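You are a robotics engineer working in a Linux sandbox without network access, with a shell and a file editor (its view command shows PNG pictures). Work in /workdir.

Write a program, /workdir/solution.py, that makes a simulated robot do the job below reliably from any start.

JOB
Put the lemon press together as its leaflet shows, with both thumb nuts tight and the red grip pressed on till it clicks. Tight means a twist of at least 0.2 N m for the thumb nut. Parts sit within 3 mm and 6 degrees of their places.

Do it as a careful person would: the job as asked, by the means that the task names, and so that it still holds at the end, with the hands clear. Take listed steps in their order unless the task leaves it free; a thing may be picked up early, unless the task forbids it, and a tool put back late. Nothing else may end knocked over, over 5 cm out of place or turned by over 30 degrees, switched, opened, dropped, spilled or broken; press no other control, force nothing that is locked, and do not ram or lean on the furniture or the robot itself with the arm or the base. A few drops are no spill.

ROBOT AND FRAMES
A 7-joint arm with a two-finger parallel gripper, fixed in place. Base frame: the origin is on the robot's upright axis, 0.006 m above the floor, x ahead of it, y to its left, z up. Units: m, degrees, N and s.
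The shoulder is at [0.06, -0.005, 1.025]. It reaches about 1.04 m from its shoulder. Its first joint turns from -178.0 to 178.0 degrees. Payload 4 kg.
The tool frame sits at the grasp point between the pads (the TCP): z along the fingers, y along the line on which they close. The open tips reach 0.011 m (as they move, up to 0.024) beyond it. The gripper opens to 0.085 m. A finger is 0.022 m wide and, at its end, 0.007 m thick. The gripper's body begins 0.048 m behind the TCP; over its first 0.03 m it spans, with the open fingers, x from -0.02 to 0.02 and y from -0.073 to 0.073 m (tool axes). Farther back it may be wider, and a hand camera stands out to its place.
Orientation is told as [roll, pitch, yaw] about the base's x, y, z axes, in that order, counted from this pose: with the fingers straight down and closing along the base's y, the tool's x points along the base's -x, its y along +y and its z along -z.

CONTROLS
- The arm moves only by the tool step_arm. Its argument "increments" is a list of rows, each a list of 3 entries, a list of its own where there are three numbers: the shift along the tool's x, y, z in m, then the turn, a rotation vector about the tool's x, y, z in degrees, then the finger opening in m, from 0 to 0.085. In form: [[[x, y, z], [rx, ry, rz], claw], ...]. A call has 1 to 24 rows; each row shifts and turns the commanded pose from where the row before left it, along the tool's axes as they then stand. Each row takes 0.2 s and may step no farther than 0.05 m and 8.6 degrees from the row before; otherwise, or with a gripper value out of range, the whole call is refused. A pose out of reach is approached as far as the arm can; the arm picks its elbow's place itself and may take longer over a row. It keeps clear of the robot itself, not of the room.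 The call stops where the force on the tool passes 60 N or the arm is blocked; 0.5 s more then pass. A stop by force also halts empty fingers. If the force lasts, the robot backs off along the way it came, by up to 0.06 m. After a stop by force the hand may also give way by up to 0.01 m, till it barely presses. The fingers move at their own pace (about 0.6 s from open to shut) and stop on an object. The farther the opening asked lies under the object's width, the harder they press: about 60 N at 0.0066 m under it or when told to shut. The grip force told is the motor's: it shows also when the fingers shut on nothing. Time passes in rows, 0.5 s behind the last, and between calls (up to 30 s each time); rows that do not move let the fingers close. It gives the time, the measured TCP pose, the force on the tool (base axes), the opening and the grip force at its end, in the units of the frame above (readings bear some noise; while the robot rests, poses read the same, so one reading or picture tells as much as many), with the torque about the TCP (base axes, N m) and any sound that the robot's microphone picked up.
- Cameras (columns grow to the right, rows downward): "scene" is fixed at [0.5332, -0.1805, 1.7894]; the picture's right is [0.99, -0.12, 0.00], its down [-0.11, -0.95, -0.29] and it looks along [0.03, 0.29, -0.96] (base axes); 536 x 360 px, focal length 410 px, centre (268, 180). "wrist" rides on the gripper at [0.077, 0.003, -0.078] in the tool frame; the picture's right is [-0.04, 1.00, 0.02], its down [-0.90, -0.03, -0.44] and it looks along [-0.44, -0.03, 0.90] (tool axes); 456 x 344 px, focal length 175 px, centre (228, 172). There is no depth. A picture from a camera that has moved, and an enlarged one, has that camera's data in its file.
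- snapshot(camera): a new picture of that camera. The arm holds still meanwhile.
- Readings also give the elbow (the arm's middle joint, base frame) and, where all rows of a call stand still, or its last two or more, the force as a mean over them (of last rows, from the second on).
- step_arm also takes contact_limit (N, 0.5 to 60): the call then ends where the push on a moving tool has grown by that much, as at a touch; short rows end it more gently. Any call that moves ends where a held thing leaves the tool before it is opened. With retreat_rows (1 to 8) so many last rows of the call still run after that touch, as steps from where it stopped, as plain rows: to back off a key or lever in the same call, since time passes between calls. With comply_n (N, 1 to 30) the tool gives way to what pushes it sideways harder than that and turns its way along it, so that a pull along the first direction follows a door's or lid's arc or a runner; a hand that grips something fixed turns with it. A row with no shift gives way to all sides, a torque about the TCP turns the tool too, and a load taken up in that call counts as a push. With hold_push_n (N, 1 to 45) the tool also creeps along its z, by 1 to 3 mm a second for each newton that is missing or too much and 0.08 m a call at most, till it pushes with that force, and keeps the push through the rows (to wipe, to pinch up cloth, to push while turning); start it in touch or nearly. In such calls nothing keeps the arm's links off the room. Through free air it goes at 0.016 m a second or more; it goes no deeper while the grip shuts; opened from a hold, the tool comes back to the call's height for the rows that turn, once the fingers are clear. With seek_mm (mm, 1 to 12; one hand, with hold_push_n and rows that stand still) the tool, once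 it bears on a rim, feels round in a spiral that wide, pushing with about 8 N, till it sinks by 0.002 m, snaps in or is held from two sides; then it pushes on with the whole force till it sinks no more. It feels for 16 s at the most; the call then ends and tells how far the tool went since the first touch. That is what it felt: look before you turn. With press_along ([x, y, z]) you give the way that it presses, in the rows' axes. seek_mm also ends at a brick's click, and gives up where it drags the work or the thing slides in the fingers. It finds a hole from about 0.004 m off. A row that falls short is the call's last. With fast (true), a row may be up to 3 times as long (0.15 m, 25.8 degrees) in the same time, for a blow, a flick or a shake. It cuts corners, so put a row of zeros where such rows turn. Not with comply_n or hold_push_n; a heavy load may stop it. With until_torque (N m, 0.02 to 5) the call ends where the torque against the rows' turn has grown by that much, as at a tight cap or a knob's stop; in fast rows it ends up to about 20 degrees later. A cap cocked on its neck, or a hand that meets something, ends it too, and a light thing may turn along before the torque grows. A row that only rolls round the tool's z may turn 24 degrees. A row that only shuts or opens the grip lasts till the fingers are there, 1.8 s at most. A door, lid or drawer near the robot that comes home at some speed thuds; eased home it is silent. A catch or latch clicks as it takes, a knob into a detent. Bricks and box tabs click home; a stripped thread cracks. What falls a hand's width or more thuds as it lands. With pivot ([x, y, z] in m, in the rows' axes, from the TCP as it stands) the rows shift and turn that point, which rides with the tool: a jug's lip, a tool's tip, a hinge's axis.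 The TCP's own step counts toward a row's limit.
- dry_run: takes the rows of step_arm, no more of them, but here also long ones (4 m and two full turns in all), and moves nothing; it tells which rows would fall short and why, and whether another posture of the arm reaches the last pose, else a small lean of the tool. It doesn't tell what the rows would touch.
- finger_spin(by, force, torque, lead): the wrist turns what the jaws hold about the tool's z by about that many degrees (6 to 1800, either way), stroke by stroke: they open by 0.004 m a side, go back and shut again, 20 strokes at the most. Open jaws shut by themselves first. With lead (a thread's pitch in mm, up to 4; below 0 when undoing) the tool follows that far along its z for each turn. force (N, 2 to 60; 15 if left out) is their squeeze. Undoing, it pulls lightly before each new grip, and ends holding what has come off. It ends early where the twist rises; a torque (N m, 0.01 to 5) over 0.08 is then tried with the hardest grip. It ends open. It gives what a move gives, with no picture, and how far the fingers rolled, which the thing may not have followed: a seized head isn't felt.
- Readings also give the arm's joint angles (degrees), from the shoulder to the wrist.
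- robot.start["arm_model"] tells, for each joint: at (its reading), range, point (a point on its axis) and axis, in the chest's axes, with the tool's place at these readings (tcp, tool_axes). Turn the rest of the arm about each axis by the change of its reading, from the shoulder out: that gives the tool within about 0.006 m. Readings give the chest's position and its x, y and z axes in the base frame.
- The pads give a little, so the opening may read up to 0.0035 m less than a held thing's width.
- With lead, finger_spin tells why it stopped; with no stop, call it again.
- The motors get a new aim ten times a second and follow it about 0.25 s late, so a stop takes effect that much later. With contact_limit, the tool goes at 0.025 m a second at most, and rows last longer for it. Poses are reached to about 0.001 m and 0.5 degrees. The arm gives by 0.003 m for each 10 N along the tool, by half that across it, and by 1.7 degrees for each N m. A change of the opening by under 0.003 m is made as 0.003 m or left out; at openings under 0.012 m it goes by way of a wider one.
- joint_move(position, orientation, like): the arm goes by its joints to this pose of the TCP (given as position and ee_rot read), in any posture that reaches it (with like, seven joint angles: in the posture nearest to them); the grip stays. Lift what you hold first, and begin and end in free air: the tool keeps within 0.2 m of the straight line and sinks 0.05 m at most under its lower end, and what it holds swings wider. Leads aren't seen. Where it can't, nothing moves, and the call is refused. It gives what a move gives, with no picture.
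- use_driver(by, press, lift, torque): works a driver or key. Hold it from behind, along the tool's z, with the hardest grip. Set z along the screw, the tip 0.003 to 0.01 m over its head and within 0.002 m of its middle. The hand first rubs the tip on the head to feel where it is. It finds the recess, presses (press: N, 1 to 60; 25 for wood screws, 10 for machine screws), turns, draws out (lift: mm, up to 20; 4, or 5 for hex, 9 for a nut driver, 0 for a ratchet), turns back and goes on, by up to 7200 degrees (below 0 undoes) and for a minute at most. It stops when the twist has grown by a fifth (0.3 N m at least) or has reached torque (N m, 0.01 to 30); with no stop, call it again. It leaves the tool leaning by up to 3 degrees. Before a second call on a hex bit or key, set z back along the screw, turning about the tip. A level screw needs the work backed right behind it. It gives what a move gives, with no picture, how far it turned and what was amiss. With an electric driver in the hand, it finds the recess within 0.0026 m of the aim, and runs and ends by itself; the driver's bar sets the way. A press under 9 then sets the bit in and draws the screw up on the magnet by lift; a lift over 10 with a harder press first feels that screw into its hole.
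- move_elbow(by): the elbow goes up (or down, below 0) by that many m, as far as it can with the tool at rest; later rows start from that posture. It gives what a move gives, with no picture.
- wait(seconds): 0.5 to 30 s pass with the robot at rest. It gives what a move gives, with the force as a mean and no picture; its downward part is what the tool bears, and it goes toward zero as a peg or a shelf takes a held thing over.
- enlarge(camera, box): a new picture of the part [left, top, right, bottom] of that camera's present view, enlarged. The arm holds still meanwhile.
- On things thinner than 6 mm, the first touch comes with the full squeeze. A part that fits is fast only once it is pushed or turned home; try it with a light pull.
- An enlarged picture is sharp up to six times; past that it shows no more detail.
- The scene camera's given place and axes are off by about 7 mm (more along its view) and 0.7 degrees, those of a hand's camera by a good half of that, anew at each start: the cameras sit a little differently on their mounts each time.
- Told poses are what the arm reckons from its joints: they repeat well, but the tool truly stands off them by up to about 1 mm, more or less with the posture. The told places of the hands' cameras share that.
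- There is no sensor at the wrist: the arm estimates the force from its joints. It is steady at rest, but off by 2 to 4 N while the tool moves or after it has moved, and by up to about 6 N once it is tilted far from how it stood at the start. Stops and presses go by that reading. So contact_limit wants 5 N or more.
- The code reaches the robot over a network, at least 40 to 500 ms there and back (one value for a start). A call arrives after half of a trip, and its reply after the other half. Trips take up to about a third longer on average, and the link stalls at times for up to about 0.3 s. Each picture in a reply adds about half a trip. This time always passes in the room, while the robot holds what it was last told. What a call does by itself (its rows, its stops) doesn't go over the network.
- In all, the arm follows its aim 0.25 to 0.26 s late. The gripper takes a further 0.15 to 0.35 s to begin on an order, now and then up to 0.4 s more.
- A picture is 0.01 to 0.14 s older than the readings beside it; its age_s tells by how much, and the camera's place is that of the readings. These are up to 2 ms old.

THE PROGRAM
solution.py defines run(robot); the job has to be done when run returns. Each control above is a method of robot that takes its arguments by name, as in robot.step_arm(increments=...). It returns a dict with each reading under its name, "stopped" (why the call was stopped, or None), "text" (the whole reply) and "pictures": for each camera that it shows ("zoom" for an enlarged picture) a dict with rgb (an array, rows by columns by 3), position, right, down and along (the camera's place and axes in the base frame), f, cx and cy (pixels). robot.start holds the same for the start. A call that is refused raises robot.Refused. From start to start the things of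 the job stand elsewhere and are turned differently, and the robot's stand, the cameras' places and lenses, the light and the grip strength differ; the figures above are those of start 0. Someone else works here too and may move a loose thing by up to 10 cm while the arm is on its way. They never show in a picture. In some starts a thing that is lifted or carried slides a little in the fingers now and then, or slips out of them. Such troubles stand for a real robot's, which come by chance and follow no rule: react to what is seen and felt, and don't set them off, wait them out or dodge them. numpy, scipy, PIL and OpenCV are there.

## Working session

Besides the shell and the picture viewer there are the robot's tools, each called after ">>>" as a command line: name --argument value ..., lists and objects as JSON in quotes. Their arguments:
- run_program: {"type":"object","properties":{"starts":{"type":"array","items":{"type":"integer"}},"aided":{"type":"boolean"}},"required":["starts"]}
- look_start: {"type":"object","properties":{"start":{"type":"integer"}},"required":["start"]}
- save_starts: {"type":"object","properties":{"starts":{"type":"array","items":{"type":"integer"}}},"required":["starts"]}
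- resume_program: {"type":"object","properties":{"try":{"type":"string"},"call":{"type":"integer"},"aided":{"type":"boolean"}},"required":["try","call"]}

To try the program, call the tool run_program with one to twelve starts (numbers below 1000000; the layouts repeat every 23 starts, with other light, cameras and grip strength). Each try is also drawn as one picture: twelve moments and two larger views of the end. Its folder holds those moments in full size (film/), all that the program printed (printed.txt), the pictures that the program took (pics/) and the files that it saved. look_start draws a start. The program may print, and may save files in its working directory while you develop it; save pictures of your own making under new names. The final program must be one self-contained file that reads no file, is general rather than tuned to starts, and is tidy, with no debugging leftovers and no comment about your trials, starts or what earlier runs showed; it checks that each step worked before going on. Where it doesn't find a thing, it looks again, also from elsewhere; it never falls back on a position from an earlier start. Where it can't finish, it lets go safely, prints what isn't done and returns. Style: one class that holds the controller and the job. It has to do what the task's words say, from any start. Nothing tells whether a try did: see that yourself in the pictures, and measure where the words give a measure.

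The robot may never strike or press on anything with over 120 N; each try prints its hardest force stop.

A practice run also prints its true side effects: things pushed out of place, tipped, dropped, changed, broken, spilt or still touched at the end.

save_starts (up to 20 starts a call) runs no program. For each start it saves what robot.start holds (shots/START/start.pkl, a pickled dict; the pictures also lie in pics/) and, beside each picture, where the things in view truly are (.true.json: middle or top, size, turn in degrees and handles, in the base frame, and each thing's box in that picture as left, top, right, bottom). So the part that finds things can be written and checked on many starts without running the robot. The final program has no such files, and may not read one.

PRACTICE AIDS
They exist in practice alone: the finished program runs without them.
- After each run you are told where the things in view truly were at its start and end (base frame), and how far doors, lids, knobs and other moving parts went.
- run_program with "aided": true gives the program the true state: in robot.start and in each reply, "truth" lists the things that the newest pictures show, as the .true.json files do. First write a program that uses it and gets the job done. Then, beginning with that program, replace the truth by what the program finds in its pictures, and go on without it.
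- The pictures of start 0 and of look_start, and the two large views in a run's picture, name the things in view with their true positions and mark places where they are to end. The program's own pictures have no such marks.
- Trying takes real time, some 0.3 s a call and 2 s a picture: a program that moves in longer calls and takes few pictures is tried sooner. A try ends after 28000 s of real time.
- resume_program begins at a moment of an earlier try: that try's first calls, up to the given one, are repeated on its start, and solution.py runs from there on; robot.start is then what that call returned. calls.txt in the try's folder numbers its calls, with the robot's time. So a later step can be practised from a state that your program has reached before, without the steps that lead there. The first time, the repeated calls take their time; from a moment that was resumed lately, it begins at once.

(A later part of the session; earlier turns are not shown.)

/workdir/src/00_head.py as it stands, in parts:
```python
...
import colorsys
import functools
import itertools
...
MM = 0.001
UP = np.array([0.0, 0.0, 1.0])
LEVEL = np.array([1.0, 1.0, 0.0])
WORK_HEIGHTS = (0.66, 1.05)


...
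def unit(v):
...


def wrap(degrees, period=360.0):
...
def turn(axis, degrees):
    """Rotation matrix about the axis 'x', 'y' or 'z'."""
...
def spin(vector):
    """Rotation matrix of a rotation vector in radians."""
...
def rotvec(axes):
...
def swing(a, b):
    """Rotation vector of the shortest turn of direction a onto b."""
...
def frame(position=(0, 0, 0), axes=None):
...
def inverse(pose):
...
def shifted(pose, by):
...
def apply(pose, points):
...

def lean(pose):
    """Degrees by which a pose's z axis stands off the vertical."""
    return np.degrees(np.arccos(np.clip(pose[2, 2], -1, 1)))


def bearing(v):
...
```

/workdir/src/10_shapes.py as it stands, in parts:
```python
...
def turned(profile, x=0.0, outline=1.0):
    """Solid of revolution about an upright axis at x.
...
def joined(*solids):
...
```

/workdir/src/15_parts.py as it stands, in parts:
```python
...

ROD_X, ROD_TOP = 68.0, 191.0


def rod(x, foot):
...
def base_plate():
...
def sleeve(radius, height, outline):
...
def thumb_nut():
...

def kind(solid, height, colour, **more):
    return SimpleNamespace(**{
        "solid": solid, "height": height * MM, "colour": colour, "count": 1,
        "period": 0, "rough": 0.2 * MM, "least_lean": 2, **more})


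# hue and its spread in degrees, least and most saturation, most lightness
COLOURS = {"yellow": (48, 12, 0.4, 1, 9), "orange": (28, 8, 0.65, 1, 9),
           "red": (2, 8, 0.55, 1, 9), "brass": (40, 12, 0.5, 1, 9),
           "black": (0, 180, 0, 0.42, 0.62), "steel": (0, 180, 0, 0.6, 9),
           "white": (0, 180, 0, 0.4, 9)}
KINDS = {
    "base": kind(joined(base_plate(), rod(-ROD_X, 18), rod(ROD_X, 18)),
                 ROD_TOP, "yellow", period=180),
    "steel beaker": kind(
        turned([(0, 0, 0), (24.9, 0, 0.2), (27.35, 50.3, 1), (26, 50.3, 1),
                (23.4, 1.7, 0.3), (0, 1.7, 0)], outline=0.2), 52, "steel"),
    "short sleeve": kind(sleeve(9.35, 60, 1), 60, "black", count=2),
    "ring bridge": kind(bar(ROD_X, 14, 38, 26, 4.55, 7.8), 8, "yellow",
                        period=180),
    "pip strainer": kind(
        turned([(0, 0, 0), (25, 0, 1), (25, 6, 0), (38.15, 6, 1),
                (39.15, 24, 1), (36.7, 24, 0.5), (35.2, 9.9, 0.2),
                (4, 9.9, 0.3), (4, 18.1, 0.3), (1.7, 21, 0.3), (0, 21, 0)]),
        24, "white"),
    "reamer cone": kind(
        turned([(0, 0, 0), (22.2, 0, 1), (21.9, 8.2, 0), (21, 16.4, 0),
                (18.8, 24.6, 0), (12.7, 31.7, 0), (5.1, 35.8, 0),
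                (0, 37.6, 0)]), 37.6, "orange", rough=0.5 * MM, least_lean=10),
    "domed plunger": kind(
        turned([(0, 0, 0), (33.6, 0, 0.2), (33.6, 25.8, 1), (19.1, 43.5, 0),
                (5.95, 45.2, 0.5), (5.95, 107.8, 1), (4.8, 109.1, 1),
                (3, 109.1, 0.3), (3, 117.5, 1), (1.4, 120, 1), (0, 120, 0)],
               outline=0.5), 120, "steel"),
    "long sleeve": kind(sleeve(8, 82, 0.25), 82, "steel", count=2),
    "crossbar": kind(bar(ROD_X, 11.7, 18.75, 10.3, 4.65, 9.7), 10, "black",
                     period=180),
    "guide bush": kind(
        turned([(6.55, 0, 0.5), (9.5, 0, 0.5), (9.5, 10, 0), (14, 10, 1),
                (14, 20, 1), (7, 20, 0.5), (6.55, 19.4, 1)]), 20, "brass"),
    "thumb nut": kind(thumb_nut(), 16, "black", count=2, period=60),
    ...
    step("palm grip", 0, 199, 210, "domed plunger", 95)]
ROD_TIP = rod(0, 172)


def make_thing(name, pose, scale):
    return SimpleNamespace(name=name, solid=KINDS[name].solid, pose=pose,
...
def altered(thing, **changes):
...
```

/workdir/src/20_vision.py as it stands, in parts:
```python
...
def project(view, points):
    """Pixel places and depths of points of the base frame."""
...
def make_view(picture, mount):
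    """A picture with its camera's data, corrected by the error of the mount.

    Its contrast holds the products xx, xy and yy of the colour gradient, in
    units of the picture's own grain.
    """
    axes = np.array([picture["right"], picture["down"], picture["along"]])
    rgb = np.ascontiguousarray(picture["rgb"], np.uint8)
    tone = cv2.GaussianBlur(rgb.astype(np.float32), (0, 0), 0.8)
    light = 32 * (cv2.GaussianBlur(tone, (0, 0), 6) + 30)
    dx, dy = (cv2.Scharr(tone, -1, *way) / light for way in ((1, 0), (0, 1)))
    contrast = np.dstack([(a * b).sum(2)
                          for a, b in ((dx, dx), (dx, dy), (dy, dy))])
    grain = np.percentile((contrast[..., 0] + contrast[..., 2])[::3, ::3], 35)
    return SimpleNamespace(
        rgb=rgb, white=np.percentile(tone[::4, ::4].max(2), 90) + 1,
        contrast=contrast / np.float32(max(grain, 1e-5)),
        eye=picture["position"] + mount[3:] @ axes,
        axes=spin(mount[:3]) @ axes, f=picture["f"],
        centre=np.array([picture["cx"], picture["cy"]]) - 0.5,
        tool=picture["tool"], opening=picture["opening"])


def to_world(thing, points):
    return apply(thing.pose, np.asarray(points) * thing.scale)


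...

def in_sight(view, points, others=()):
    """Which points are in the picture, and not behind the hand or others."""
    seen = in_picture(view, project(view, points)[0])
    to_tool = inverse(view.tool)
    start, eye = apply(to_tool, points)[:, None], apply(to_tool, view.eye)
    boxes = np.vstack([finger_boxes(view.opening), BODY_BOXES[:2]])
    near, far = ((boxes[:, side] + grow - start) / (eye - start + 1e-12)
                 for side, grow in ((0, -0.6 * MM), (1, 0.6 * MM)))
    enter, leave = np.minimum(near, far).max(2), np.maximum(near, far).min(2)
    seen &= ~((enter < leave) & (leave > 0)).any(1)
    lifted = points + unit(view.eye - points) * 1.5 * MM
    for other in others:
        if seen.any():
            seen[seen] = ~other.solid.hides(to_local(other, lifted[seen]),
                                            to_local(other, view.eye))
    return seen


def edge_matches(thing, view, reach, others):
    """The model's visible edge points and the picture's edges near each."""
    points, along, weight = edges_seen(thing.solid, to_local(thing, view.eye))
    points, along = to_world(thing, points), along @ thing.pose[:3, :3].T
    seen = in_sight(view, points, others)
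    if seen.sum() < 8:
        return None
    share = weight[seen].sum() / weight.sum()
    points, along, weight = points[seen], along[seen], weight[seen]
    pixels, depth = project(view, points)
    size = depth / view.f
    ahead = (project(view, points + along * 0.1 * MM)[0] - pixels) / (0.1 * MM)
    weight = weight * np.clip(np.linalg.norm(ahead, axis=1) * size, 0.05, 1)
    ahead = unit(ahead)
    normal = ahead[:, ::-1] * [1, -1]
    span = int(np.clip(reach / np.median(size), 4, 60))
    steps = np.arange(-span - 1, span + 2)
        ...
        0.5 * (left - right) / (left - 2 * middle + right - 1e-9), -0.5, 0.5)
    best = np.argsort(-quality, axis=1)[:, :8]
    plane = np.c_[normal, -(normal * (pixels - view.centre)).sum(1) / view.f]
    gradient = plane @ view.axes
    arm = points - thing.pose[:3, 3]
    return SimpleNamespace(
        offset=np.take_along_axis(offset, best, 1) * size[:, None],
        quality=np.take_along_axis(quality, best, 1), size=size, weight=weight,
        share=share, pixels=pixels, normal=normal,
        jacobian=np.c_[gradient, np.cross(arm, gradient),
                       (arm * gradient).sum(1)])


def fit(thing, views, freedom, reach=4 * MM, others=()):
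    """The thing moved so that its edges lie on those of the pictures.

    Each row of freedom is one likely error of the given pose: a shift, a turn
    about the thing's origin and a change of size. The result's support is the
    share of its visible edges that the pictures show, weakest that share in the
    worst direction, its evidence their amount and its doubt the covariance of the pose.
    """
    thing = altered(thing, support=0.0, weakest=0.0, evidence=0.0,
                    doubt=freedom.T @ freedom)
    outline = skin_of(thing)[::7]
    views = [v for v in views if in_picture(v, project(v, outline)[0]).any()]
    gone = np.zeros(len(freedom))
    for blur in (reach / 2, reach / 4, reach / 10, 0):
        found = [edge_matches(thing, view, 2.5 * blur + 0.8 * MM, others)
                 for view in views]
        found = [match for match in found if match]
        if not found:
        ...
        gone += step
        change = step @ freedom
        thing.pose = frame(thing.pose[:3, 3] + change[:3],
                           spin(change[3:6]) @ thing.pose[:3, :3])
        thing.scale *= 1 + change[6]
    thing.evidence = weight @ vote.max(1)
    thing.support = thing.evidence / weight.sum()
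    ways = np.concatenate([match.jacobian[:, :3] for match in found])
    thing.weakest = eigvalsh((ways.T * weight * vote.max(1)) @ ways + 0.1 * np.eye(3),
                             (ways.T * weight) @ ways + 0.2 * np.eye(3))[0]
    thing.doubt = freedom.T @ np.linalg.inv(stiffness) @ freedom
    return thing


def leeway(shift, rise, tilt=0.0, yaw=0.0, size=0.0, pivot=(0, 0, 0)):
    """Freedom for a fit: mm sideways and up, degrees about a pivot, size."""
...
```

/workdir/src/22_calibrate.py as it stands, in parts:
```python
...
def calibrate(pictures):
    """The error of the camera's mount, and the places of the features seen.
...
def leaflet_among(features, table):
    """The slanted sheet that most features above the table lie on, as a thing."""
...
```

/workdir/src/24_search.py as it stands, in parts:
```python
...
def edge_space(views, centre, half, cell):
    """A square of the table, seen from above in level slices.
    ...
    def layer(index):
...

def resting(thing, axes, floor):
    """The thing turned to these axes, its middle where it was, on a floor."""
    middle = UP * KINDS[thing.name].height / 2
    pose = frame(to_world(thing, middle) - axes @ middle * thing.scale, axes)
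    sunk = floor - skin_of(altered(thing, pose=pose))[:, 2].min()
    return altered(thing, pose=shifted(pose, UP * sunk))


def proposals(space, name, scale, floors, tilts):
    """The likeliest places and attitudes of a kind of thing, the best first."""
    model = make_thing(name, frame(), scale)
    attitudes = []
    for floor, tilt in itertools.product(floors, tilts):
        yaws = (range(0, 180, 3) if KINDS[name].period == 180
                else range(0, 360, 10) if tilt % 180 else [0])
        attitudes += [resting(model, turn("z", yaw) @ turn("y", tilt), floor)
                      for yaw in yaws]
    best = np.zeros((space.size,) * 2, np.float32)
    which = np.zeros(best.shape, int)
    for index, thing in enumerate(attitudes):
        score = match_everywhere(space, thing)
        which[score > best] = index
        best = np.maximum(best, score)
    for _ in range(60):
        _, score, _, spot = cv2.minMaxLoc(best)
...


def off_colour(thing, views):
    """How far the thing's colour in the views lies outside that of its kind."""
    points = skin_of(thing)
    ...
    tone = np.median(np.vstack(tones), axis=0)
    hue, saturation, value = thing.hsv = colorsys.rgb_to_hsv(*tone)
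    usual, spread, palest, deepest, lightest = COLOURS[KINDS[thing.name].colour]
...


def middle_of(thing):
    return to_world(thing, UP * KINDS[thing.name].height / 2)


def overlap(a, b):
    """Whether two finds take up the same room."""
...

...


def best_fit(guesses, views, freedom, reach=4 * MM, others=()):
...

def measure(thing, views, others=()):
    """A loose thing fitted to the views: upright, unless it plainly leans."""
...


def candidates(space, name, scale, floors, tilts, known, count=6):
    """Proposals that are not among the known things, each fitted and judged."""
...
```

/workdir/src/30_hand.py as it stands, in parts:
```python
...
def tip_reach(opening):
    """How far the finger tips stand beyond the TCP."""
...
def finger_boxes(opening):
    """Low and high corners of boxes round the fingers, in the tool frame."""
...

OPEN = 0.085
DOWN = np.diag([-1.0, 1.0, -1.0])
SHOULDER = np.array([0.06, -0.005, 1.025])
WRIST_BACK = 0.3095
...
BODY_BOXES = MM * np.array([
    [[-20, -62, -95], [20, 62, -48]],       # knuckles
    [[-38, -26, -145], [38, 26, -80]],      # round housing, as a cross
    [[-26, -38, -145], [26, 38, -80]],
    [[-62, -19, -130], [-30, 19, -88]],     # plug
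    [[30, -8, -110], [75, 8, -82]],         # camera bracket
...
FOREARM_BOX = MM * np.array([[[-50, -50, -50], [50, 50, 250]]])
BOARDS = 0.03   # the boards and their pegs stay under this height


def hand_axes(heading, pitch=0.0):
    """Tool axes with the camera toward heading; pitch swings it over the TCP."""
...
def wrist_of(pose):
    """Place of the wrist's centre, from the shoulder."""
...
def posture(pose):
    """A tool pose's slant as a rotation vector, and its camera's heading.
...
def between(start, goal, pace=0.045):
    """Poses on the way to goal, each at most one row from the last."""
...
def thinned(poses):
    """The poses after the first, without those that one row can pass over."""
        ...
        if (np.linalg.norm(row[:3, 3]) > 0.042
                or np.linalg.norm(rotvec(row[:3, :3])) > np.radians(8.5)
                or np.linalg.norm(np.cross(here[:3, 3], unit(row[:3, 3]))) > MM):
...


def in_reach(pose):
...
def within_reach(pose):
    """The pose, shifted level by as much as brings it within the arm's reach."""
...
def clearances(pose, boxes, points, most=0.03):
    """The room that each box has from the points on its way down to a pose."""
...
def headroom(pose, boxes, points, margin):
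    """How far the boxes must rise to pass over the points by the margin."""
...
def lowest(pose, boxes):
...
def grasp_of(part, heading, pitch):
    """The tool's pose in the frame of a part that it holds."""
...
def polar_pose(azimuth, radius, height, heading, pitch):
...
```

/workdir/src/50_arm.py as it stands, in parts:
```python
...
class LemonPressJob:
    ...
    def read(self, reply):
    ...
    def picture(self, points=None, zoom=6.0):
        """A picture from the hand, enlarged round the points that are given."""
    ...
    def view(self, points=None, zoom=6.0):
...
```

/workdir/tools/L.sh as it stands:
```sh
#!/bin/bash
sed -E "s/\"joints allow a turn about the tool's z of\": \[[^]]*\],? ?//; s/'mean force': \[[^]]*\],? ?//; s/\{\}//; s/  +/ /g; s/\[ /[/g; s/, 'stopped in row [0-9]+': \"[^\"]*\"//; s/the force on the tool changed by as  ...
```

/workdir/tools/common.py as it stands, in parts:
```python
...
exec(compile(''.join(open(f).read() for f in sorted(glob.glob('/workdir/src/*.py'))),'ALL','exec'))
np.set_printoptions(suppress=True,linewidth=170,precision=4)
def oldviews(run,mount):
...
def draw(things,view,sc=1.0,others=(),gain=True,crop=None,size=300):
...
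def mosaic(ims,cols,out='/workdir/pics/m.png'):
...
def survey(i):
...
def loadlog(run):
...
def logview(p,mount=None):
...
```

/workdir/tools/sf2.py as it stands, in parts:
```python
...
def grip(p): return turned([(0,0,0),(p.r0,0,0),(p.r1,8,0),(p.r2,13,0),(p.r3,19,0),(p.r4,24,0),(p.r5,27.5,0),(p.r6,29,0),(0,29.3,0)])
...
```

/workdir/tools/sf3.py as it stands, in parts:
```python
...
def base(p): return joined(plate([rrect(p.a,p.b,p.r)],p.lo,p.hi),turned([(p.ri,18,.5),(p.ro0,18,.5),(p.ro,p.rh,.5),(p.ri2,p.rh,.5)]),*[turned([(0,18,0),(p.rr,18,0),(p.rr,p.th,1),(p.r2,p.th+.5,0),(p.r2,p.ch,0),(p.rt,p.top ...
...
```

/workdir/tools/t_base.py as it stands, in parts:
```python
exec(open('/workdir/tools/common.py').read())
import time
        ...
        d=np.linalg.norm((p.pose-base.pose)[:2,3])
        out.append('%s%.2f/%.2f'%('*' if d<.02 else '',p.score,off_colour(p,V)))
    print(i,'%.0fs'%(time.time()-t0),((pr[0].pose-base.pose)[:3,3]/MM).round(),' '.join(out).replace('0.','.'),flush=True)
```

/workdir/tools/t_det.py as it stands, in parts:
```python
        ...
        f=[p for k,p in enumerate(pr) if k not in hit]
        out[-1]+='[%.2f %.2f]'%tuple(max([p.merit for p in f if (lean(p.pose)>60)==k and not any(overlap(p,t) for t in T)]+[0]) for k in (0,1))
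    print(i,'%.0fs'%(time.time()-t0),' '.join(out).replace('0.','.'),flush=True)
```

```bash
cd /workdir
grep -ho "'heard': '[^']*'" runs/009*/log.txt | sort | uniq -c
cat > tools/t_base2.py <<'E'
exec(open('/workdir/tools/common.py').read())
import time
cv2.setNumThreads(1); ims=[]
for i in map(int,sys.argv[2:]):
    V,P,T=survey(i); V=[v for v in V if v.tag.startswith('tile')][:20]; base=[t for t in T if t.name=='base'][0]; t0=time.time()
    sp=edge_space(V,base.pose[:3,3]+[.02,.01,0],.5,4*MM)
    pr=list(itertools.islice(proposals(sp,'base',.96,np.arange(.70,.79,.008),[0]),4))
    F=[fit(altered(p,rough=.5*MM),V,leeway(4,6,0,4,.03),8*MM) for p in pr]; b=max(F,key=lambda f:f.support)
    b=fit(altered(b,rough=.2*MM),V,leeway(2,2,0,2,.02))
    print(i,'%.0fs'%(time.time()-t0),['%.2f/%.2f'%(f.score,f.support) for f in F],((b.pose-base.pose)[:3,3]/MM).round(1),'%.4f'%(b.scale/base.scale),'%.2f %.2f'%(b.support,b.weakest),flush=True)
    z=b.pose[2,3]; busy=np.max([sp.layer(int(round((z+d)/.008))).max(0) for d in (0,.012,.024)],0)
    im=cv2.cvtColor(np.clip(busy.astype(int)*4,0,255).astype(np.uint8),cv2.COLOR_GRAY2BGR)
    px=lambda p:np.round((np.array(p)[...,:2]-sp.corner)/sp.cell).astype(np.int32)
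    cv2.polylines(im,[cv2.convexHull(px([t.pose[:3,3] for t in T]))],True,(0,0,255)); 
    for r in (.38,.66): cv2.circle(im,tuple(map(int,px(SHOULDER))),int(r/sp.cell),(0,200,0))
    ims.append(cv2.resize(im,None,fx=1.5,fy=1.5))
mosaic(ims,3,sys.argv[1])
E
(timeout 280 python3 tools/t_base2.py pics/m.png 0 1 2 3 4 5 > /tmp/a.txt 2>&1 & timeout 280 python3 tools/t_base2.py pics/m2.png 6 7 8 9 10 11 > /tmp/b.txt 2>&1; wait); cat /tmp/a.txt /tmp/b.txt
```

```text
      2 'heard': 'snap'
      3 'heard': 'thud'
0 5s ['0.57/0.58', '0.30/0.58', '0.28/0.57', '0.27/0.10'] [-0.7 -0.6  1.3] 0.9994 0.55 0.48
1 5s ['0.62/0.62', '0.34/0.16', '0.33/0.62', '0.29/0.10'] [0.  1.4 0.4] 0.9982 0.59 0.52
2 5s ['0.53/0.58', '0.32/0.19', '0.31/0.58', '0.29/0.16'] [ 0.6  0.7 -0.6] 1.0019 0.55 0.49
3 5s ['0.58/0.54', '0.31/0.54', '0.29/0.54', '0.29/0.15'] [-1.5  2.1 -0.7] 0.9991 0.51 0.46
4 5s ['0.59/0.56', '0.32/0.12', '0.29/0.56', '0.28/0.17'] [-0.5  0.9  0.7] 1.0004 0.54 0.51
5 5s ['0.46/0.50', '0.29/0.10', '0.26/0.09', '0.25/0.49'] [ 0.2 -0.   0.7] 1.0004 0.46 0.43
6 5s ['0.47/0.53', '0.29/0.53', '0.26/0.23', '0.25/0.12'] [-0.6  0.3 -0.7] 0.9990 0.50 0.47
7 5s ['0.50/0.60', '0.30/0.12', '0.28/0.60', '0.27/0.13'] [ 1.5  0.4 -0.6] 1.0012 0.57 0.51
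8 5s ['0.47/0.57', '0.32/0.15', '0.26/0.15', '0.26/0.12'] [-0.9  0.2 -0.1] 1.0000 0.54 0.51
9 5s ['0.58/0.60', '0.35/0.57', '0.31/0.13', '0.29/0.12'] [0.3 0.5 2.4] 1.0010 0.57 0.52
10 5s ['0.59/0.57', '0.31/0.18', '0.30/0.24', '0.30/0.17'] [-0.1  1.3 -0.2] 1.0001 0.55 0.50
11 5s ['0.52/0.54', '0.32/0.12', '0.31/0.13', '0.26/0.19'] [ 0.2 -0.6  0.5] 0.9991 0.51 0.47
```

View /workdir/pics/m.png

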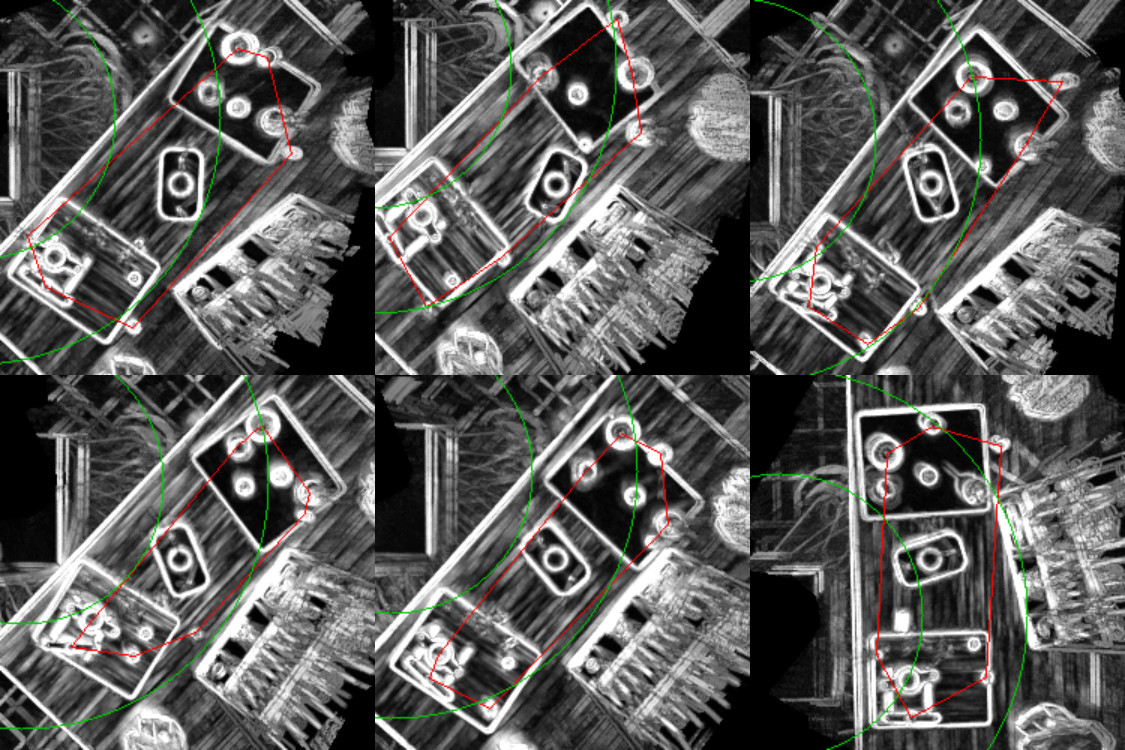

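```bash
cd /workdir && for r in 0 3 7; do tools/L.sh runs/009_start$r | awk '/=====/{n=$2" "$3} /set_claw<take/{match($0,/o[0-9.]+ g[0-9]+/); printf "%s %s; ", n, substr($0,RSTART,RLENGTH)}'; echo; done
cp -r src /tmp/src_proto
python3 - <<'E'
import re
def sub(f,a,b,n=1):
    s=open(f).read(); assert s.count(a)>=1,(f,a); open(f,'w').write(s.replace(a,b) if n==0 else s.replace(a,b,n))
sub('src/00_head.py','''WORK_HEIGHTS = (0.66, 1.05)
''','''WORK_HEIGHTS = (0.66, 1.05)     # the table and all on it are sought in between
BOARD, RAIL, PEG = 0.0115, 0.019, 0.03      # their heights over the table
SEEN = 0.25     # the share of its edges that has to show of a thing
ATTEMPTS = 8


def require(condition, setback):
    if not condition:
        raise RuntimeError(setback)
''')
sub('src/00_head.py','''def lean(pose):''','''def at_height(pose, height):
    return shifted(pose, UP * (height - pose[2, 3]))


def apart(a, b):
    """Level distance between two poses."""
    return np.linalg.norm((a - b)[:2, 3])


def angle_between(a, b):
    return np.degrees(np.arccos(np.clip((np.sum(a[:3, :3] * b[:3, :3]) - 1) / 2,
                                        -1, 1)))


def lean(pose):''')
sub('src/30_hand.py','BOARDS = 0.03   # the boards and their pegs stay under this height\n','')
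sub('src/30_hand.py','np.linalg.norm(rotvec(row[:3, :3])) > np.radians(8.5)','angle_between(kept[-1], after) > 8.5')
sub('src/24_search.py','BOARDS','PEG',0)
sub('src/24_search.py',' = thing.hsv = ',' = ')
sub('src/20_vision.py','tool=picture["tool"], opening=picture["opening"])','tool=picture["tool"], opening=picture["opening"], load=picture["load"])')
sub('src/20_vision.py','    for other in others:\n','    for other in [*others, *view.load]:\n')
sub('src/20_vision.py','''share of its visible edges that the pictures show, weakest that share in the
    worst direction, its evidence their amount and its doubt the covariance of the pose.
    """
    thing = altered(thing, support=0.0, weakest=0.0, evidence=0.0,
                    doubt=freedom.T @ freedom)''','''share of its visible edges that the pictures show, weakest that share in
    the worst direction, and evidence their amount.
    """
    thing = altered(thing, support=0.0, weakest=0.0, evidence=0.0)''')
sub('src/20_vision.py','''    thing.weakest = eigvalsh((ways.T * weight * vote.max(1)) @ ways + 0.1 * np.eye(3),
                             (ways.T * weight) @ ways + 0.2 * np.eye(3))[0]
    thing.doubt = freedom.T @ np.linalg.inv(stiffness) @ freedom
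''','''    shown, expected = ((ways.T * weight * share) @ ways + least * np.eye(3)
                       for share, least in ((vote.max(1), 0.1), (1, 0.2)))
    thing.weakest = eigvalsh(shown, expected)[0]
''')
sub('src/20_vision.py','    share = weight[seen].sum() / weight.sum()\n','')
sub('src/20_vision.py','share=share, pixels','pixels')
sub('tools/common.py',"np.set_printoptions","_mv=make_view\ndef make_view(p,m): return _mv({'load':[],**p},m)\nnp.set_printoptions")
E
```

```text
short sleeve o17.9 g41; short sleeve o17.2 g35; steel beaker o53.0 g22; ring bridge o72.9 g35; pip strainer o75.7 g16; reamer cone o42.1 g36; domed plunger o11.7 g47; long sleeve o14.8 g36; long sleeve o15.6 g43; crossbar  o36.7 g59; guide bush o27.3 g46; thumb nut o27.3 g47; thumb nut o20.7 g0; 
short sleeve o17.8 g32; short sleeve o17.8 g31; steel beaker o51.4 g18; ring bridge o70.7 g32; pip strainer o74.0 g16; reamer cone o40.7 g31; domed plunger o10.7 g40; long sleeve o15.2 g31; long sleeve o14.4 g33; crossbar  o35.5 g36; guide bush o25.5 g32; thumb nut o28.5 g52; thumb nut o27.4 g42; palm grip o39.6 g31; 
short sleeve o16.7 g44; short sleeve o16.7 g44; steel beaker o49.3 g16; ring bridge o68.7 g32; pip strainer o72.1 g16; reamer cone o39.4 g32; domed plunger o11.2 g37; long sleeve o13.6 g37; long sleeve o15.0 g45; crossbar  o34.7 g44; guide bush o25.5 g44; thumb nut o25.5 g44; thumb nut o27.2 g55; palm grip o37.7 g32; 
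```

```bash
cd /workdir && cat > /tmp/n.py <<'E'
exec(open('/workdir/tools/common.py').read())
ims=[]
for run in ('009_0','009_3','009_7'):
    L=loadlog(run)
    for i,p in enumerate(L):
        if p['tag']=='nut sight_held' and L[i-1]['tag']=='nut sight_held':
            t=min(p['truth']['thumb nut'],key=lambda t:np.linalg.norm(t['centre']-p['tool'][:3,3]))
            print(run,i,'truth-hand',wrap(t['yaw']-bearing(p['tool'][:,0]),60).round(),'fit-hand',wrap(bearing(p['held'][0][1][:,0])-bearing(p['tool'][:,0]),60).round(),p['opening']/p['held'][0][2],t['size'])
            v=logview(p); ims.append(draw(v.held,v,.7))
mosaic(ims,3)
E
timeout 100 python3 /tmp/n.py
```

```text
009_0 207 truth-hand -21.0 fit-hand 3.0 0.02783794190380807 [0.029, 0.029, 0.016]
009_3 207 truth-hand 30.0 fit-hand -0.0 0.029952652926222532 [0.028, 0.028, 0.015]
009_3 225 truth-hand 28.0 fit-hand -1.0 0.028796585620298153 [0.028, 0.028, 0.015]
009_7 207 truth-hand 6.0 fit-hand -22.0 0.027468657208035346 [0.028, 0.028, 0.015]
009_7 225 truth-hand -5.0 fit-hand 19.0 0.02929990102190437 [0.028, 0.028, 0.015]
```

```bash
cd /workdir && python3 - <<'E'
s=open('src/15_parts.py').read()
i=s.index('def kind(solid')
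s=s[:i]+'''def kind(solid, height, colour, **more):
    """A kind of part. Its looks repeat after period degrees, or it is round.
    It stands at one of its tilts, or lies at a fallen one."""
    return SimpleNamespace(**{
        "solid": solid, "height": height * MM, "colour": colour, "count": 1,
        "period": 0, "tilts": (0,), "fallen": (), "rough": 0.2 * MM,
        "least_lean": 2, **more})


# hue and its spread in degrees, least and most saturation, most lightness
COLOURS = {"yellow": (48, 12, 0.4, 1, 9), "orange": (28, 8, 0.65, 1, 9),
           "red": (2, 8, 0.55, 1, 9), "brass": (40, 12, 0.5, 1, 9),
           "black": (0, 180, 0, 0.42, 0.62), "steel": (0, 180, 0, 0.6, 9),
           "white": (0, 180, 0, 0.4, 9)}
KINDS = {       # the largest first, as they are searched for
    "base": kind(joined(base_plate(), rod(-ROD_X, 18), rod(ROD_X, 18)),
                 ROD_TOP, "yellow", period=180),
    "ring bridge": kind(bar(ROD_X, 14, 38, 26, 4.55, 7.8), 8, "yellow",
                        period=180),
    "crossbar": kind(bar(ROD_X, 11.7, 18.75, 10.3, 4.65, 9.7), 10, "black",
                     period=180),
    "pip strainer": kind(
        turned([(0, 0, 0), (25, 0, 1), (25, 6, 0), (38.15, 6, 1),
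                (39.15, 24, 1), (36.7, 24, 0.5), (35.2, 9.9, 0.2),
                (4, 9.9, 0.3), (4, 18.1, 0.3), (1.7, 21, 0.3), (0, 21, 0)]),
        24, "white"),
    "domed plunger": kind(
        turned([(0, 0, 0), (33.6, 0, 0.2), (33.6, 25.8, 1), (19.1, 43.5, 0),
                (5.95, 45.2, 0.5), (5.95, 107.8, 1), (4.8, 109.1, 1),
                (3, 109.1, 0.3), (3, 117.5, 1), (1.4, 120, 1), (0, 120, 0)],
               outline=0.5), 120, "steel", fallen=(108,)),
    "steel beaker": kind(
        turned([(0, 0, 0), (24.9, 0, 0.2), (27.35, 50.3, 1), (26, 50.3, 1),
                (23.4, 1.7, 0.3), (0, 1.7, 0)], outline=0.2), 52, "steel",
        fallen=(87,)),
    "palm grip": kind(
        turned([(0, 0, 0), (10.8, 0, 0), (18.8, 8, 0), (21.1, 13, 0),
                (21.1, 19, 0), (20.3, 23.8, 0), (15.8, 27.9, 0), (8, 29.3, 0),
                (0, 30, 0)]), 30, "red", tilts=(0, 47), rough=0.3 * MM,
        least_lean=12),
    "reamer cone": kind(
        turned([(0, 0, 0), (22.2, 0, 1), (21.9, 8.2, 0), (21, 16.4, 0),
                (18.8, 24.6, 0), (12.7, 31.7, 0), (5.1, 35.8, 0),
                (0, 37.6, 0)]), 37.6, "orange", fallen=(95,), rough=0.5 * MM,
        least_lean=10),
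    "guide bush": kind(
        turned([(6.55, 0, 0.5), (9.5, 0, 0.5), (9.5, 10, 0), (14, 10, 1),
                (14, 20, 1), (7, 20, 0.5), (6.55, 19.4, 1)]), 20, "brass",
        fallen=(90,)),
    "thumb nut": kind(thumb_nut(), 16, "black", count=2, period=60,
                      fallen=(90,)),
    "short sleeve": kind(sleeve(9.35, 60, 1), 60, "black", count=2,
                         fallen=(90,)),
    "long sleeve": kind(sleeve(8, 82, 0.25), 82, "steel", count=2,
                        fallen=(90,)),
}
REVERSIBLE = ("short sleeve", "long sleeve")
ANY_PITCH = range(-50, 81, 10)


def hold(width, height, bite, **more):
    """How a part is held: its width there, and the point of its axis that
    lies by bite behind the finger tips. It may be let go by one of its drops
    above its seat, where a rod, peg or stem already guides it."""
    return SimpleNamespace(**{
        "width": width * MM, "height": height * MM, "bite": bite * MM,
        "pitches": range(-40, 51, 10), "squeeze": 7 * MM, "drops": (0,), **more})


HOLDS = {
    "steel beaker": hold(53.6, 46, 9, squeeze=4.5 * MM),
    "short sleeve": hold(18.7, 51, 8, pitches=ANY_PITCH, drops=(0, 30, 66)),
    "ring bridge": hold(76, 4, 6, pitches=range(-20, 31, 10)),
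    "pip strainer": hold(78.2, 21, 9, squeeze=4.5 * MM),
    "reamer cone": hold(44, 9, 4, drops=(0, 3, 6)),
    "domed plunger": hold(11.9, 88, 14, pitches=ANY_PITCH),
    "long sleeve": hold(16, 70, 11, pitches=ANY_PITCH),
    "crossbar": hold(37.8, 5, 6.5, pitches=range(-20, 31, 10)),
    "guide bush": hold(28, 16, 3.5, drops=(0, 2, 4, 6)),
    "thumb nut": hold(29, 11, 6, pitches=(0,)),
    "palm grip": hold(42, 16, 8)}


def step(name, side, entry, caught, foot, guides=()):
    """A step of the leaflet, by the heights of the part's foot: at entry it
    meets its guides (the rods, unless parts are named), below caught they hold
    it safely, and at foot it is home."""
    return SimpleNamespace(name=name, x=side * ROD_X * MM, entry=entry * MM,
                           caught=caught * MM, foot=foot * MM, guides=guides)


STEPS = [
    step("short sleeve", -1, ROD_TOP, 170, 18),
    step("short sleeve", 1, ROD_TOP, 170, 18),
    step("steel beaker", 0, 23, 20.5, 18, ["base"]),
    step("ring bridge", 0, ROD_TOP, 170, 78),
    step("pip strainer", 0, 86, 82.5, 80, ["ring bridge"]),
    step("reamer cone", 0, 101, 97.5, 90, ["pip strainer"]),
    step("domed plunger", 0, 104, 94, 90, ["pip strainer"]),
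    step("long sleeve", -1, ROD_TOP, 170, 86),
    step("long sleeve", 1, ROD_TOP, 170, 86),
    step("crossbar", 0, 199, 183, 168),
    step("guide bush", 0, 199, 175.5, 168, ["domed plunger", "crossbar"]),
    step("thumb nut", -1, ROD_TOP, 187.5, 178),
    step("thumb nut", 1, ROD_TOP, 187.5, 178),
    step("palm grip", 0, 210, 205, 199, ["domed plunger"])]
ROD_TIP = rod(0, 172)
THREAD_LEAD = 1.25
NUT_TORQUE = 0.6    # 0.2 N m and ample room for the error of the wrist's reading


def make_thing(name, pose, scale):
    return SimpleNamespace(name=name, solid=KINDS[name].solid, pose=pose,
                           scale=scale, rough=KINDS[name].rough)


def altered(thing, **changes):
    return SimpleNamespace(**{**vars(thing), **changes})


def to_world(thing, points):
    return apply(thing.pose, np.asarray(points) * thing.scale)


def to_local(thing, points):
    return apply(inverse(thing.pose), points) / thing.scale


def skin_of(thing):
    return to_world(thing, thing.solid.skin[:, :3])


def middle_of(thing):
    return to_world(thing, UP * KINDS[thing.name].height / 2)


def width_of(part):
    return HOLDS[part.name].width * part.scale


def swung(thing, axes, pivot=None):
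    """The thing turned further by these axes, about a pivot or its middle."""
    pivot = middle_of(thing) if pivot is None else pivot
    return altered(thing, pose=frame(pivot - axes @ pivot, axes) @ thing.pose)


'''
open('src/15_parts.py','w').write(s)
s=open('src/20_vision.py').read()
i=s.index('def to_world'); j=s.index('def in_sight'); open('src/20_vision.py','w').write(s[:i]+s[j:])
s=open('src/24_search.py').read()
i=s.index('def resting'); j=s.index('def proposals')
s=s[:i]+'''def resting(thing, floor):
    sunk = floor - skin_of(thing)[:, 2].min()
    return altered(thing, pose=shifted(thing.pose, UP * sunk))


'''+s[j:]
s=s.replace('''[resting(model, turn("z", yaw) @ turn("y", tilt), floor)
''','''[resting(swung(model, turn("z", yaw) @ turn("y", tilt)), floor)
''')
i=s.index('def middle_of'); j=s.index('def overlap'); s=s[:i]+s[j:]
i=s.index('def measure'); j=s.index('def candidates')
s=s[:i]+'''def yawed(thing):
    """Guesses that cover the ways in which a lobed thing may be turned."""
    return [altered(thing, pose=thing.pose @ frame(axes=turn("z", yaw)))
            for yaw in ((0, -20, 20) if KINDS[thing.name].period == 60 else (0,))]


def measure(thing, views, others=()):
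    """A thing fitted to the views: upright, unless it plainly leans."""
    pivot = middle_of(thing) - thing.pose[:3, 3]
    leaning = best_fit(yawed(thing), views, leeway(3, 4, 10, 10, pivot=pivot),
                       5 * MM, others)
    if lean(leaning.pose) > 20:
        return leaning
    upright = fit(swung(leaning, spin(swing(leaning.pose[:3, 2], UP))), views,
                  leeway(3, 3, 0, 5 * bool(KINDS[thing.name].period)),
                  4 * MM, others)
    plain = (lean(leaning.pose) > KINDS[thing.name].least_lean
             and leaning.support > upright.support + 0.04)
    return leaning if plain else upright


def find_base(space, scale, floors):
    """The base that fits the views best, with its size."""
    guesses = itertools.islice(proposals(space, "base", scale, floors, [0]), 5)
    base = best_fit([altered(guess, rough=0.5 * MM) for guess in guesses],
                    space.views, leeway(4, 6, 0, 4, 0.03), 8 * MM)
    return fit(make_thing("base", base.pose, base.scale), space.views,
               leeway(2, 2, 0, 2, 0.02))


'''+s[j:]
s=s.rstrip()+'''


def spots_amid(space, things, table):
    """Places of the table amid the things: x, y and how strong the strongest
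    edge near each is, be it of a board, a peg or a part."""
    levels = np.round((table + np.linspace(0, PEG, 4)) / space.cell / 2)
    edges = np.max([space.layer(int(level)) for level in levels], (0, 1))
    size = int(0.05 / space.cell)
    edges = cv2.dilate(edges.astype(np.float32) / 100,
                       cv2.getStructuringElement(cv2.MORPH_ELLIPSE, (size, size)))
    cells = [(thing.pose[:2, 3] - space.corner) / space.cell for thing in things]
    amid = cv2.fillConvexPoly(np.zeros(edges.shape, np.uint8),
                              cv2.convexHull(np.int32(cells)), 1)
    rows, columns = 5 * np.array(np.nonzero(amid[::5, ::5]))
    return np.c_[space.corner + np.c_[columns, rows] * space.cell,
                 edges[rows, columns]]


'''
open('src/24_search.py','w').write(s)
E
cat > src/50_arm.py <<'E'
# --------------------------------------------------------------------- job

class LemonPressJob:
    """Controller of the arm and its camera, and the assembly done with them.

    A RuntimeError is a setback, after which the step is tried again from how
    things then stand. A TimeoutError ends the job.
    """

    def __init__(self, robot):
        self.robot = robot
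        self.sounds = ""
        self.read(robot.start)
        self.aim = self.tool    # the pose that the arm is told to hold
        self.claw = OPEN
        self.lens = dict(robot.start["pictures"]["wrist"], tool=self.tool,
                         opening=OPEN, load=[])
        self.set_mount(np.zeros(6))
        self.table = WORK_HEIGHTS[0]
        self.base = self.leaflet = self.spots = None
        self.loose, self.seated = [], []
        self.held = None        # its pose is told in the tool frame
        self.strayed = None     # a part that isn't where it last was
        self.misses = []        # all parts that weren't where they were thought
        self.clutter = np.zeros((0, 3))     # where the fingers met something

    # ------------------------------------------------------------- the arm

    def read(self, reply):
        axes = Rotation.from_euler("xyz", reply["ee_rot"], degrees=True)
        self.tool = frame(reply["position"], axes.as_matrix() @ DOWN)
        self.opening = reply["opening"]
        self.gripping = reply["grasp_force"] > 4
        self.sounds += reply.get("heard") or ""
        self.reply = reply

    def follow(self, poses, **how):
        """Runs one row for each pose; tells whether the arm got there."""
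        for first in range(0, len(poses), 24):
            way = [self.aim] + poses[first:first + 24]
            rows = [inverse(a) @ b for a, b in zip(way, way[1:])]
            self.read(self.robot.step_arm(increments=[
                [row[:3, 3].tolist(), np.degrees(rotvec(row[:3, :3])).tolist(),
                 self.claw] for row in rows], **how))
            short = bool(self.reply["stopped"] or angle_between(way[-1], self.tool) > 4
                         or np.linalg.norm((way[-1] - self.tool)[:3, 3]) > 0.01)
            self.aim = (way[-1] if not short else self.tool if not how
                        else at_height(way[-1], self.tool[2, 3]))
            if self.held and not self.gripping:
                self.strayed, self.held = self.in_hand()[0], None
                raise RuntimeError("it slipped out of the fingers")
            if short:
                return False
        return True

    def move(self, goal, pace=0.045, **how):
        return self.follow(between(self.aim, goal, pace), **how)

    def trim(self):
        """In free air: corrects the aim, which drifts as the rows add up."""
        error = inverse(self.aim) @ self.tool
        gain = 0.5 if np.linalg.norm(error[:3, 3]) < 1.3 * MM else 0.85
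        self.aim = self.aim @ frame(gain * error[:3, 3],
                                    spin(gain * rotvec(error[:3, :3])))

    def settle(self, goal, tolerance):
        """Brings the measured pose of the TCP, or of a held part, to the goal."""
        point = self.held.pose if self.held else frame()
        for _ in range(4):
            self.move(goal, 0.01)
            error = apart(self.tool @ point, goal @ point)
            if error < tolerance:
                break
            require(error < 4 * MM, "the hand is held back")
            self.trim()

    def descend(self, by, pace, limit):
        """Goes straight down, unless it meets something; tells how far short."""
        goal = self.tool[2, 3] - by
        while by > 0.5 * MM:
            self.move(shifted(self.aim, -UP * by), pace, contact_limit=limit)
            short = self.tool[2, 3] - goal
            if short < 1.5 * MM:
                return short
            if self.tool[2, 3] - self.aim[2, 3] > 1.5 * MM:
                self.move(at_height(self.aim, self.tool[2, 3] - 0.5 * MM))
            if by - short < 2 * MM:
                return short
            by = short
        return 0

    def set_claw(self, opening):
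        self.claw = float(np.clip(opening, 0, OPEN))
        self.follow([self.aim])

    def unwind(self):
        """Rises clear of the table and turns the last joint to its middle."""
        self.move(at_height(self.aim, WORK_HEIGHTS[1] + 0.05))
        angle = self.reply["joint angles"][6]
        count = int(abs(angle) / 20) + 1
        self.follow([self.aim @ frame(axes=turn("z", angle * (i + 1) / count))
                     for i in range(count)])

    # ---------------------------------------------------------- the camera

    def set_mount(self, mount):
        self.mount = mount
        self.sample_view = make_view(self.lens, mount)

    def view_from(self, tool):
        """The camera's data as they would be with the tool at this pose."""
        view = self.sample_view
        change = tool @ inverse(view.tool)
        return altered(view, eye=apply(change, view.eye), tool=tool,
                       axes=view.axes @ change[:3, :3].T, opening=self.opening,
                       load=self.in_hand(tool))

    def picture(self, points=None, zoom=6.0):
        """A picture from the hand, enlarged round the points that are given."""
        if points is None:
            picture = self.robot.snapshot(camera="wrist")["pictures"]["wrist"]
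        else:
            pixels = project(self.view_from(self.tool), np.atleast_2d(points))[0]
            middle = np.array([self.lens["cx"], self.lens["cy"]])
            low, high = np.clip([pixels.min(0), pixels.max(0)], 0, 2 * middle)
            share = ((0.6 * (high - low) + 5) / middle).max()
            half = middle * np.clip(share, 1 / zoom, 0.95)
            spot = np.clip((low + high) / 2, half, 2 * middle - half)
            box = np.r_[spot - half, spot + half].tolist()
            reply = self.robot.enlarge(camera="wrist", box=box)
            picture = reply["pictures"]["zoom"]
        return dict(picture, tool=self.tool, opening=self.opening,
                    load=self.in_hand())

    def view(self, points=None, zoom=6.0):
        return make_view(self.picture(points, zoom), self.mount)

    # ------------------------------------------------------ keeping clear

    def press(self):
        return [self.base] + self.seated

    def in_hand(self, tool=None):
        """The held part, if any, as it stands in the base frame."""
        tool = self.tool if tool is None else tool
        return [altered(part, pose=tool @ part.pose)
                for part in [self.held] if part]

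    def neighbours(self, part):
        return [thing for thing in self.press() + self.loose
                if thing is not part and apart(thing.pose, part.pose) < 0.2]

    def obstacles(self, but=None):
        things = self.press() + self.loose + [self.leaflet]
        return np.vstack([self.clutter] + [skin_of(thing) for thing in things
                                           if thing and thing is not but])

    def clear_height(self, pose, points, margin):
        """The least height of the TCP at which hand and load pass over all."""
        boxes = [BODY_BOXES, finger_boxes(self.opening), finger_boxes(self.claw)]
        if self.held:
            skin = skin_of(self.held)
            boxes.append([[skin.min(0), skin.max(0)]])
        boxes = np.vstack(boxes)
        return pose[2, 3] + max(headroom(pose, boxes, points, margin),
                                self.table + PEG + margin - lowest(pose, boxes))

    def clear(self, pose, margin=0.014):
        """The nearest pose above this one that is in reach and in free air."""
        points = self.obstacles()
        for _ in range(3):
            height = self.clear_height(pose, points, margin)
            pose = within_reach(at_height(pose, height))
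        return pose

    def travel(self, goal):
        """Goes up, over whatever stands in the way, and down to the goal."""
        points = self.obstacles()
        way = [self.aim] + between(self.aim, goal, 0.02)
        margin = 0.025 if len(way) > 8 else 0.01
        for _ in range(2):
            need = [self.clear_height(pose, points, margin) for pose in way]
            need = np.max([need, np.r_[need[1:], 0], np.r_[0, need[:-1]]], 0)
            need = np.minimum(np.maximum.accumulate(need),
                              np.maximum.accumulate(need[::-1])[::-1])
            way = [within_reach(at_height(*pair)) for pair in zip(way, need)]
        poses = [self.aim]
        for pose in way + [goal]:
            poses += between(poses[-1], pose, 0.02)
        require(self.follow(thinned(poses)), "the arm was stopped on its way")
        self.trim()

    def rise(self):
        """Goes straight up until the hand is higher than the press."""
        height = max(self.aim[2, 3], self.table + 0.28)
        self.follow([within_reach(pose) for pose in
                     between(self.aim, at_height(self.aim, height), 0.02)])
        self.trim()

    def unease(self, pose, openings, points):
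        """The cost of working at a pose; infinite where the hand has no room."""
        if lowest(pose, BODY_BOXES) < self.table + PEG:
            return np.inf
        fingers = np.vstack([finger_boxes(opening) for opening in openings])
        slim = fingers[:, 1, 0] < 0.015
        shafts = fingers[slim] - [[0, 0, 0], [0, 0, 7 * MM]]
        room = clearances(pose, np.vstack(
            [fingers[slim], shafts, fingers[~slim], BODY_BOXES]), points) / MM
        tips, shaft, body = map(min, np.split(room, [slim.sum(), 2 * slim.sum()]))
        wrist = wrist_of(pose)
        forearm = frame(SHOULDER + wrist, spin(swing(UP, -unit(wrist))))
        if tips < 0.3 or body < 4 or clearances(forearm, FOREARM_BOX, points) < 0:
            return np.inf
        slant, heading = posture(pose)
        return (12 * np.exp(-shaft / 2.5) + 20 * np.exp(-body / 6)
                + 3 * np.exp(-tips) + 4 * slant @ slant
                + 0.1 * max(abs(heading - bearing(wrist)) - 110, 0)
                + 60 * max(np.linalg.norm(wrist) - 0.68, 0))

E
cat > src/55_find.py <<'E'
    # ----------------------------------------------------------- searching

    def spot_base(self):
        """The base's bearing, roughly, from wide views of the robot's front."""
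        views = []
        for i, azimuth in enumerate(range(30, -31, -15)):
            radius, pitch = (0.55, 40) if i % 2 else (0.45, 18)
            self.travel(polar_pose(azimuth, radius, WORK_HEIGHTS[1] + 0.07, 0, pitch))
            views.append(self.view())
        space = edge_space(views, SHOULDER + [0.45, 0, 0], 0.7, 4 * MM)
        guesses = proposals(space, "base", USUAL_SCALE, TABLE_HEIGHTS[::2], [0])
        best = max(itertools.islice(guesses, 8),
                   key=lambda guess: guess.score - 0.3 * off_colour(guess, views))
        return bearing(best.pose[:3, 3] - SHOULDER)

    def sweep(self, azimuth):
        """Wide and enlarged pictures of the table to both sides of a bearing."""
        wide, tiles = [], []
        for heading, stops in ((-90, range(-38, 63, 20)), (90, range(52, -49, -20))):
            for i, stop in enumerate(stops):
                self.travel(self.clear(polar_pose(
                    azimuth + stop, 0.55, WORK_HEIGHTS[1] + 0.03, heading,
                    6 if i % 2 else 18)))
                wide.append(self.picture())
                under = bearing(self.view_from(self.tool).eye - SHOULDER)
                for radius in (0.41, 0.75):
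                    spot = polar_pose(under, radius, TABLE_HEIGHTS.mean(), 0, 0)
                    tiles.append(self.picture(spot[:3, 3], 2))
        return wide, tiles

    def survey(self):
        """Calibrates the camera and finds the base, the leaflet and the parts."""
        self.unwind()
        pictures, tiles = [], []
        for azimuth in (self.spot_base(), -25, 25):
            wide, more = self.sweep(azimuth)
            pictures, tiles = pictures + wide + more, tiles + more
            mount, features = calibrate(pictures)
            views = [make_view(tile, mount) for tile in tiles]
            space = edge_space(views, SHOULDER + [0.45, 0, 0], 0.7, 4 * MM)
            base = find_base(space, USUAL_SCALE, TABLE_HEIGHTS)
            if base.support > SEEN:
                break
        else:
            raise TimeoutError("the base is nowhere to be seen")
        self.set_mount(mount)
        self.base, self.table = base, base.pose[2, 3]
        self.leaflet = leaflet_among(features, self.table)
        space = self.take_stock(views, base.pose[:3, 3], 0.64)
        self.spots = spots_amid(space, [base] + self.loose, self.table)

    def missing(self, name):
        things = self.press() + self.loose + self.in_hand()
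        return KINDS[name].count - sum(thing.name == name for thing in things)

    def take_stock(self, views, centre, half):
        """Adds those of the missing parts that the views show round a centre."""
        space = edge_space(views, centre, half, 2 * MM)
        for attitudes, name in itertools.product(("tilts", "fallen"), KINDS):
            if not self.missing(name):
                continue
            floors = self.table + np.array(
                [0, BOARD, RAIL] if KINDS[name].period == 180 else [0, BOARD])
            found = [part for tilt in getattr(KINDS[name], attitudes)
                     for part in candidates(space, name, self.base.scale, floors,
                                            [tilt], self.press() + self.loose)]
            for part in found:
                part.merit -= 0.15 * sum(miss.name == name and overlap(miss, part)
                                         for miss in self.misses)
            for part in sorted(found, key=lambda part: -part.merit):
                if (part.merit > 0.2 and self.missing(name)
                        and not any(overlap(part, other) for other in self.loose)):
                    self.loose.append(part)
        return space

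    def look_round(self, spot):
        """Views from above of the table round a spot."""
        spot = np.r_[spot[:2], self.table]
        azimuth = bearing(spot - SHOULDER)
        side = np.copysign(1, posture(self.aim)[1] - azimuth)
        views = []
        for out, aside in ((-1, -1), (1, -1), (1, 0), (-1, 0), (-1, 1), (1, 1)):
            offset = turn("z", azimuth) @ [0.06 * out, 0.1 * (aside - side), 0.29]
            self.travel(self.clear(frame(spot + offset,
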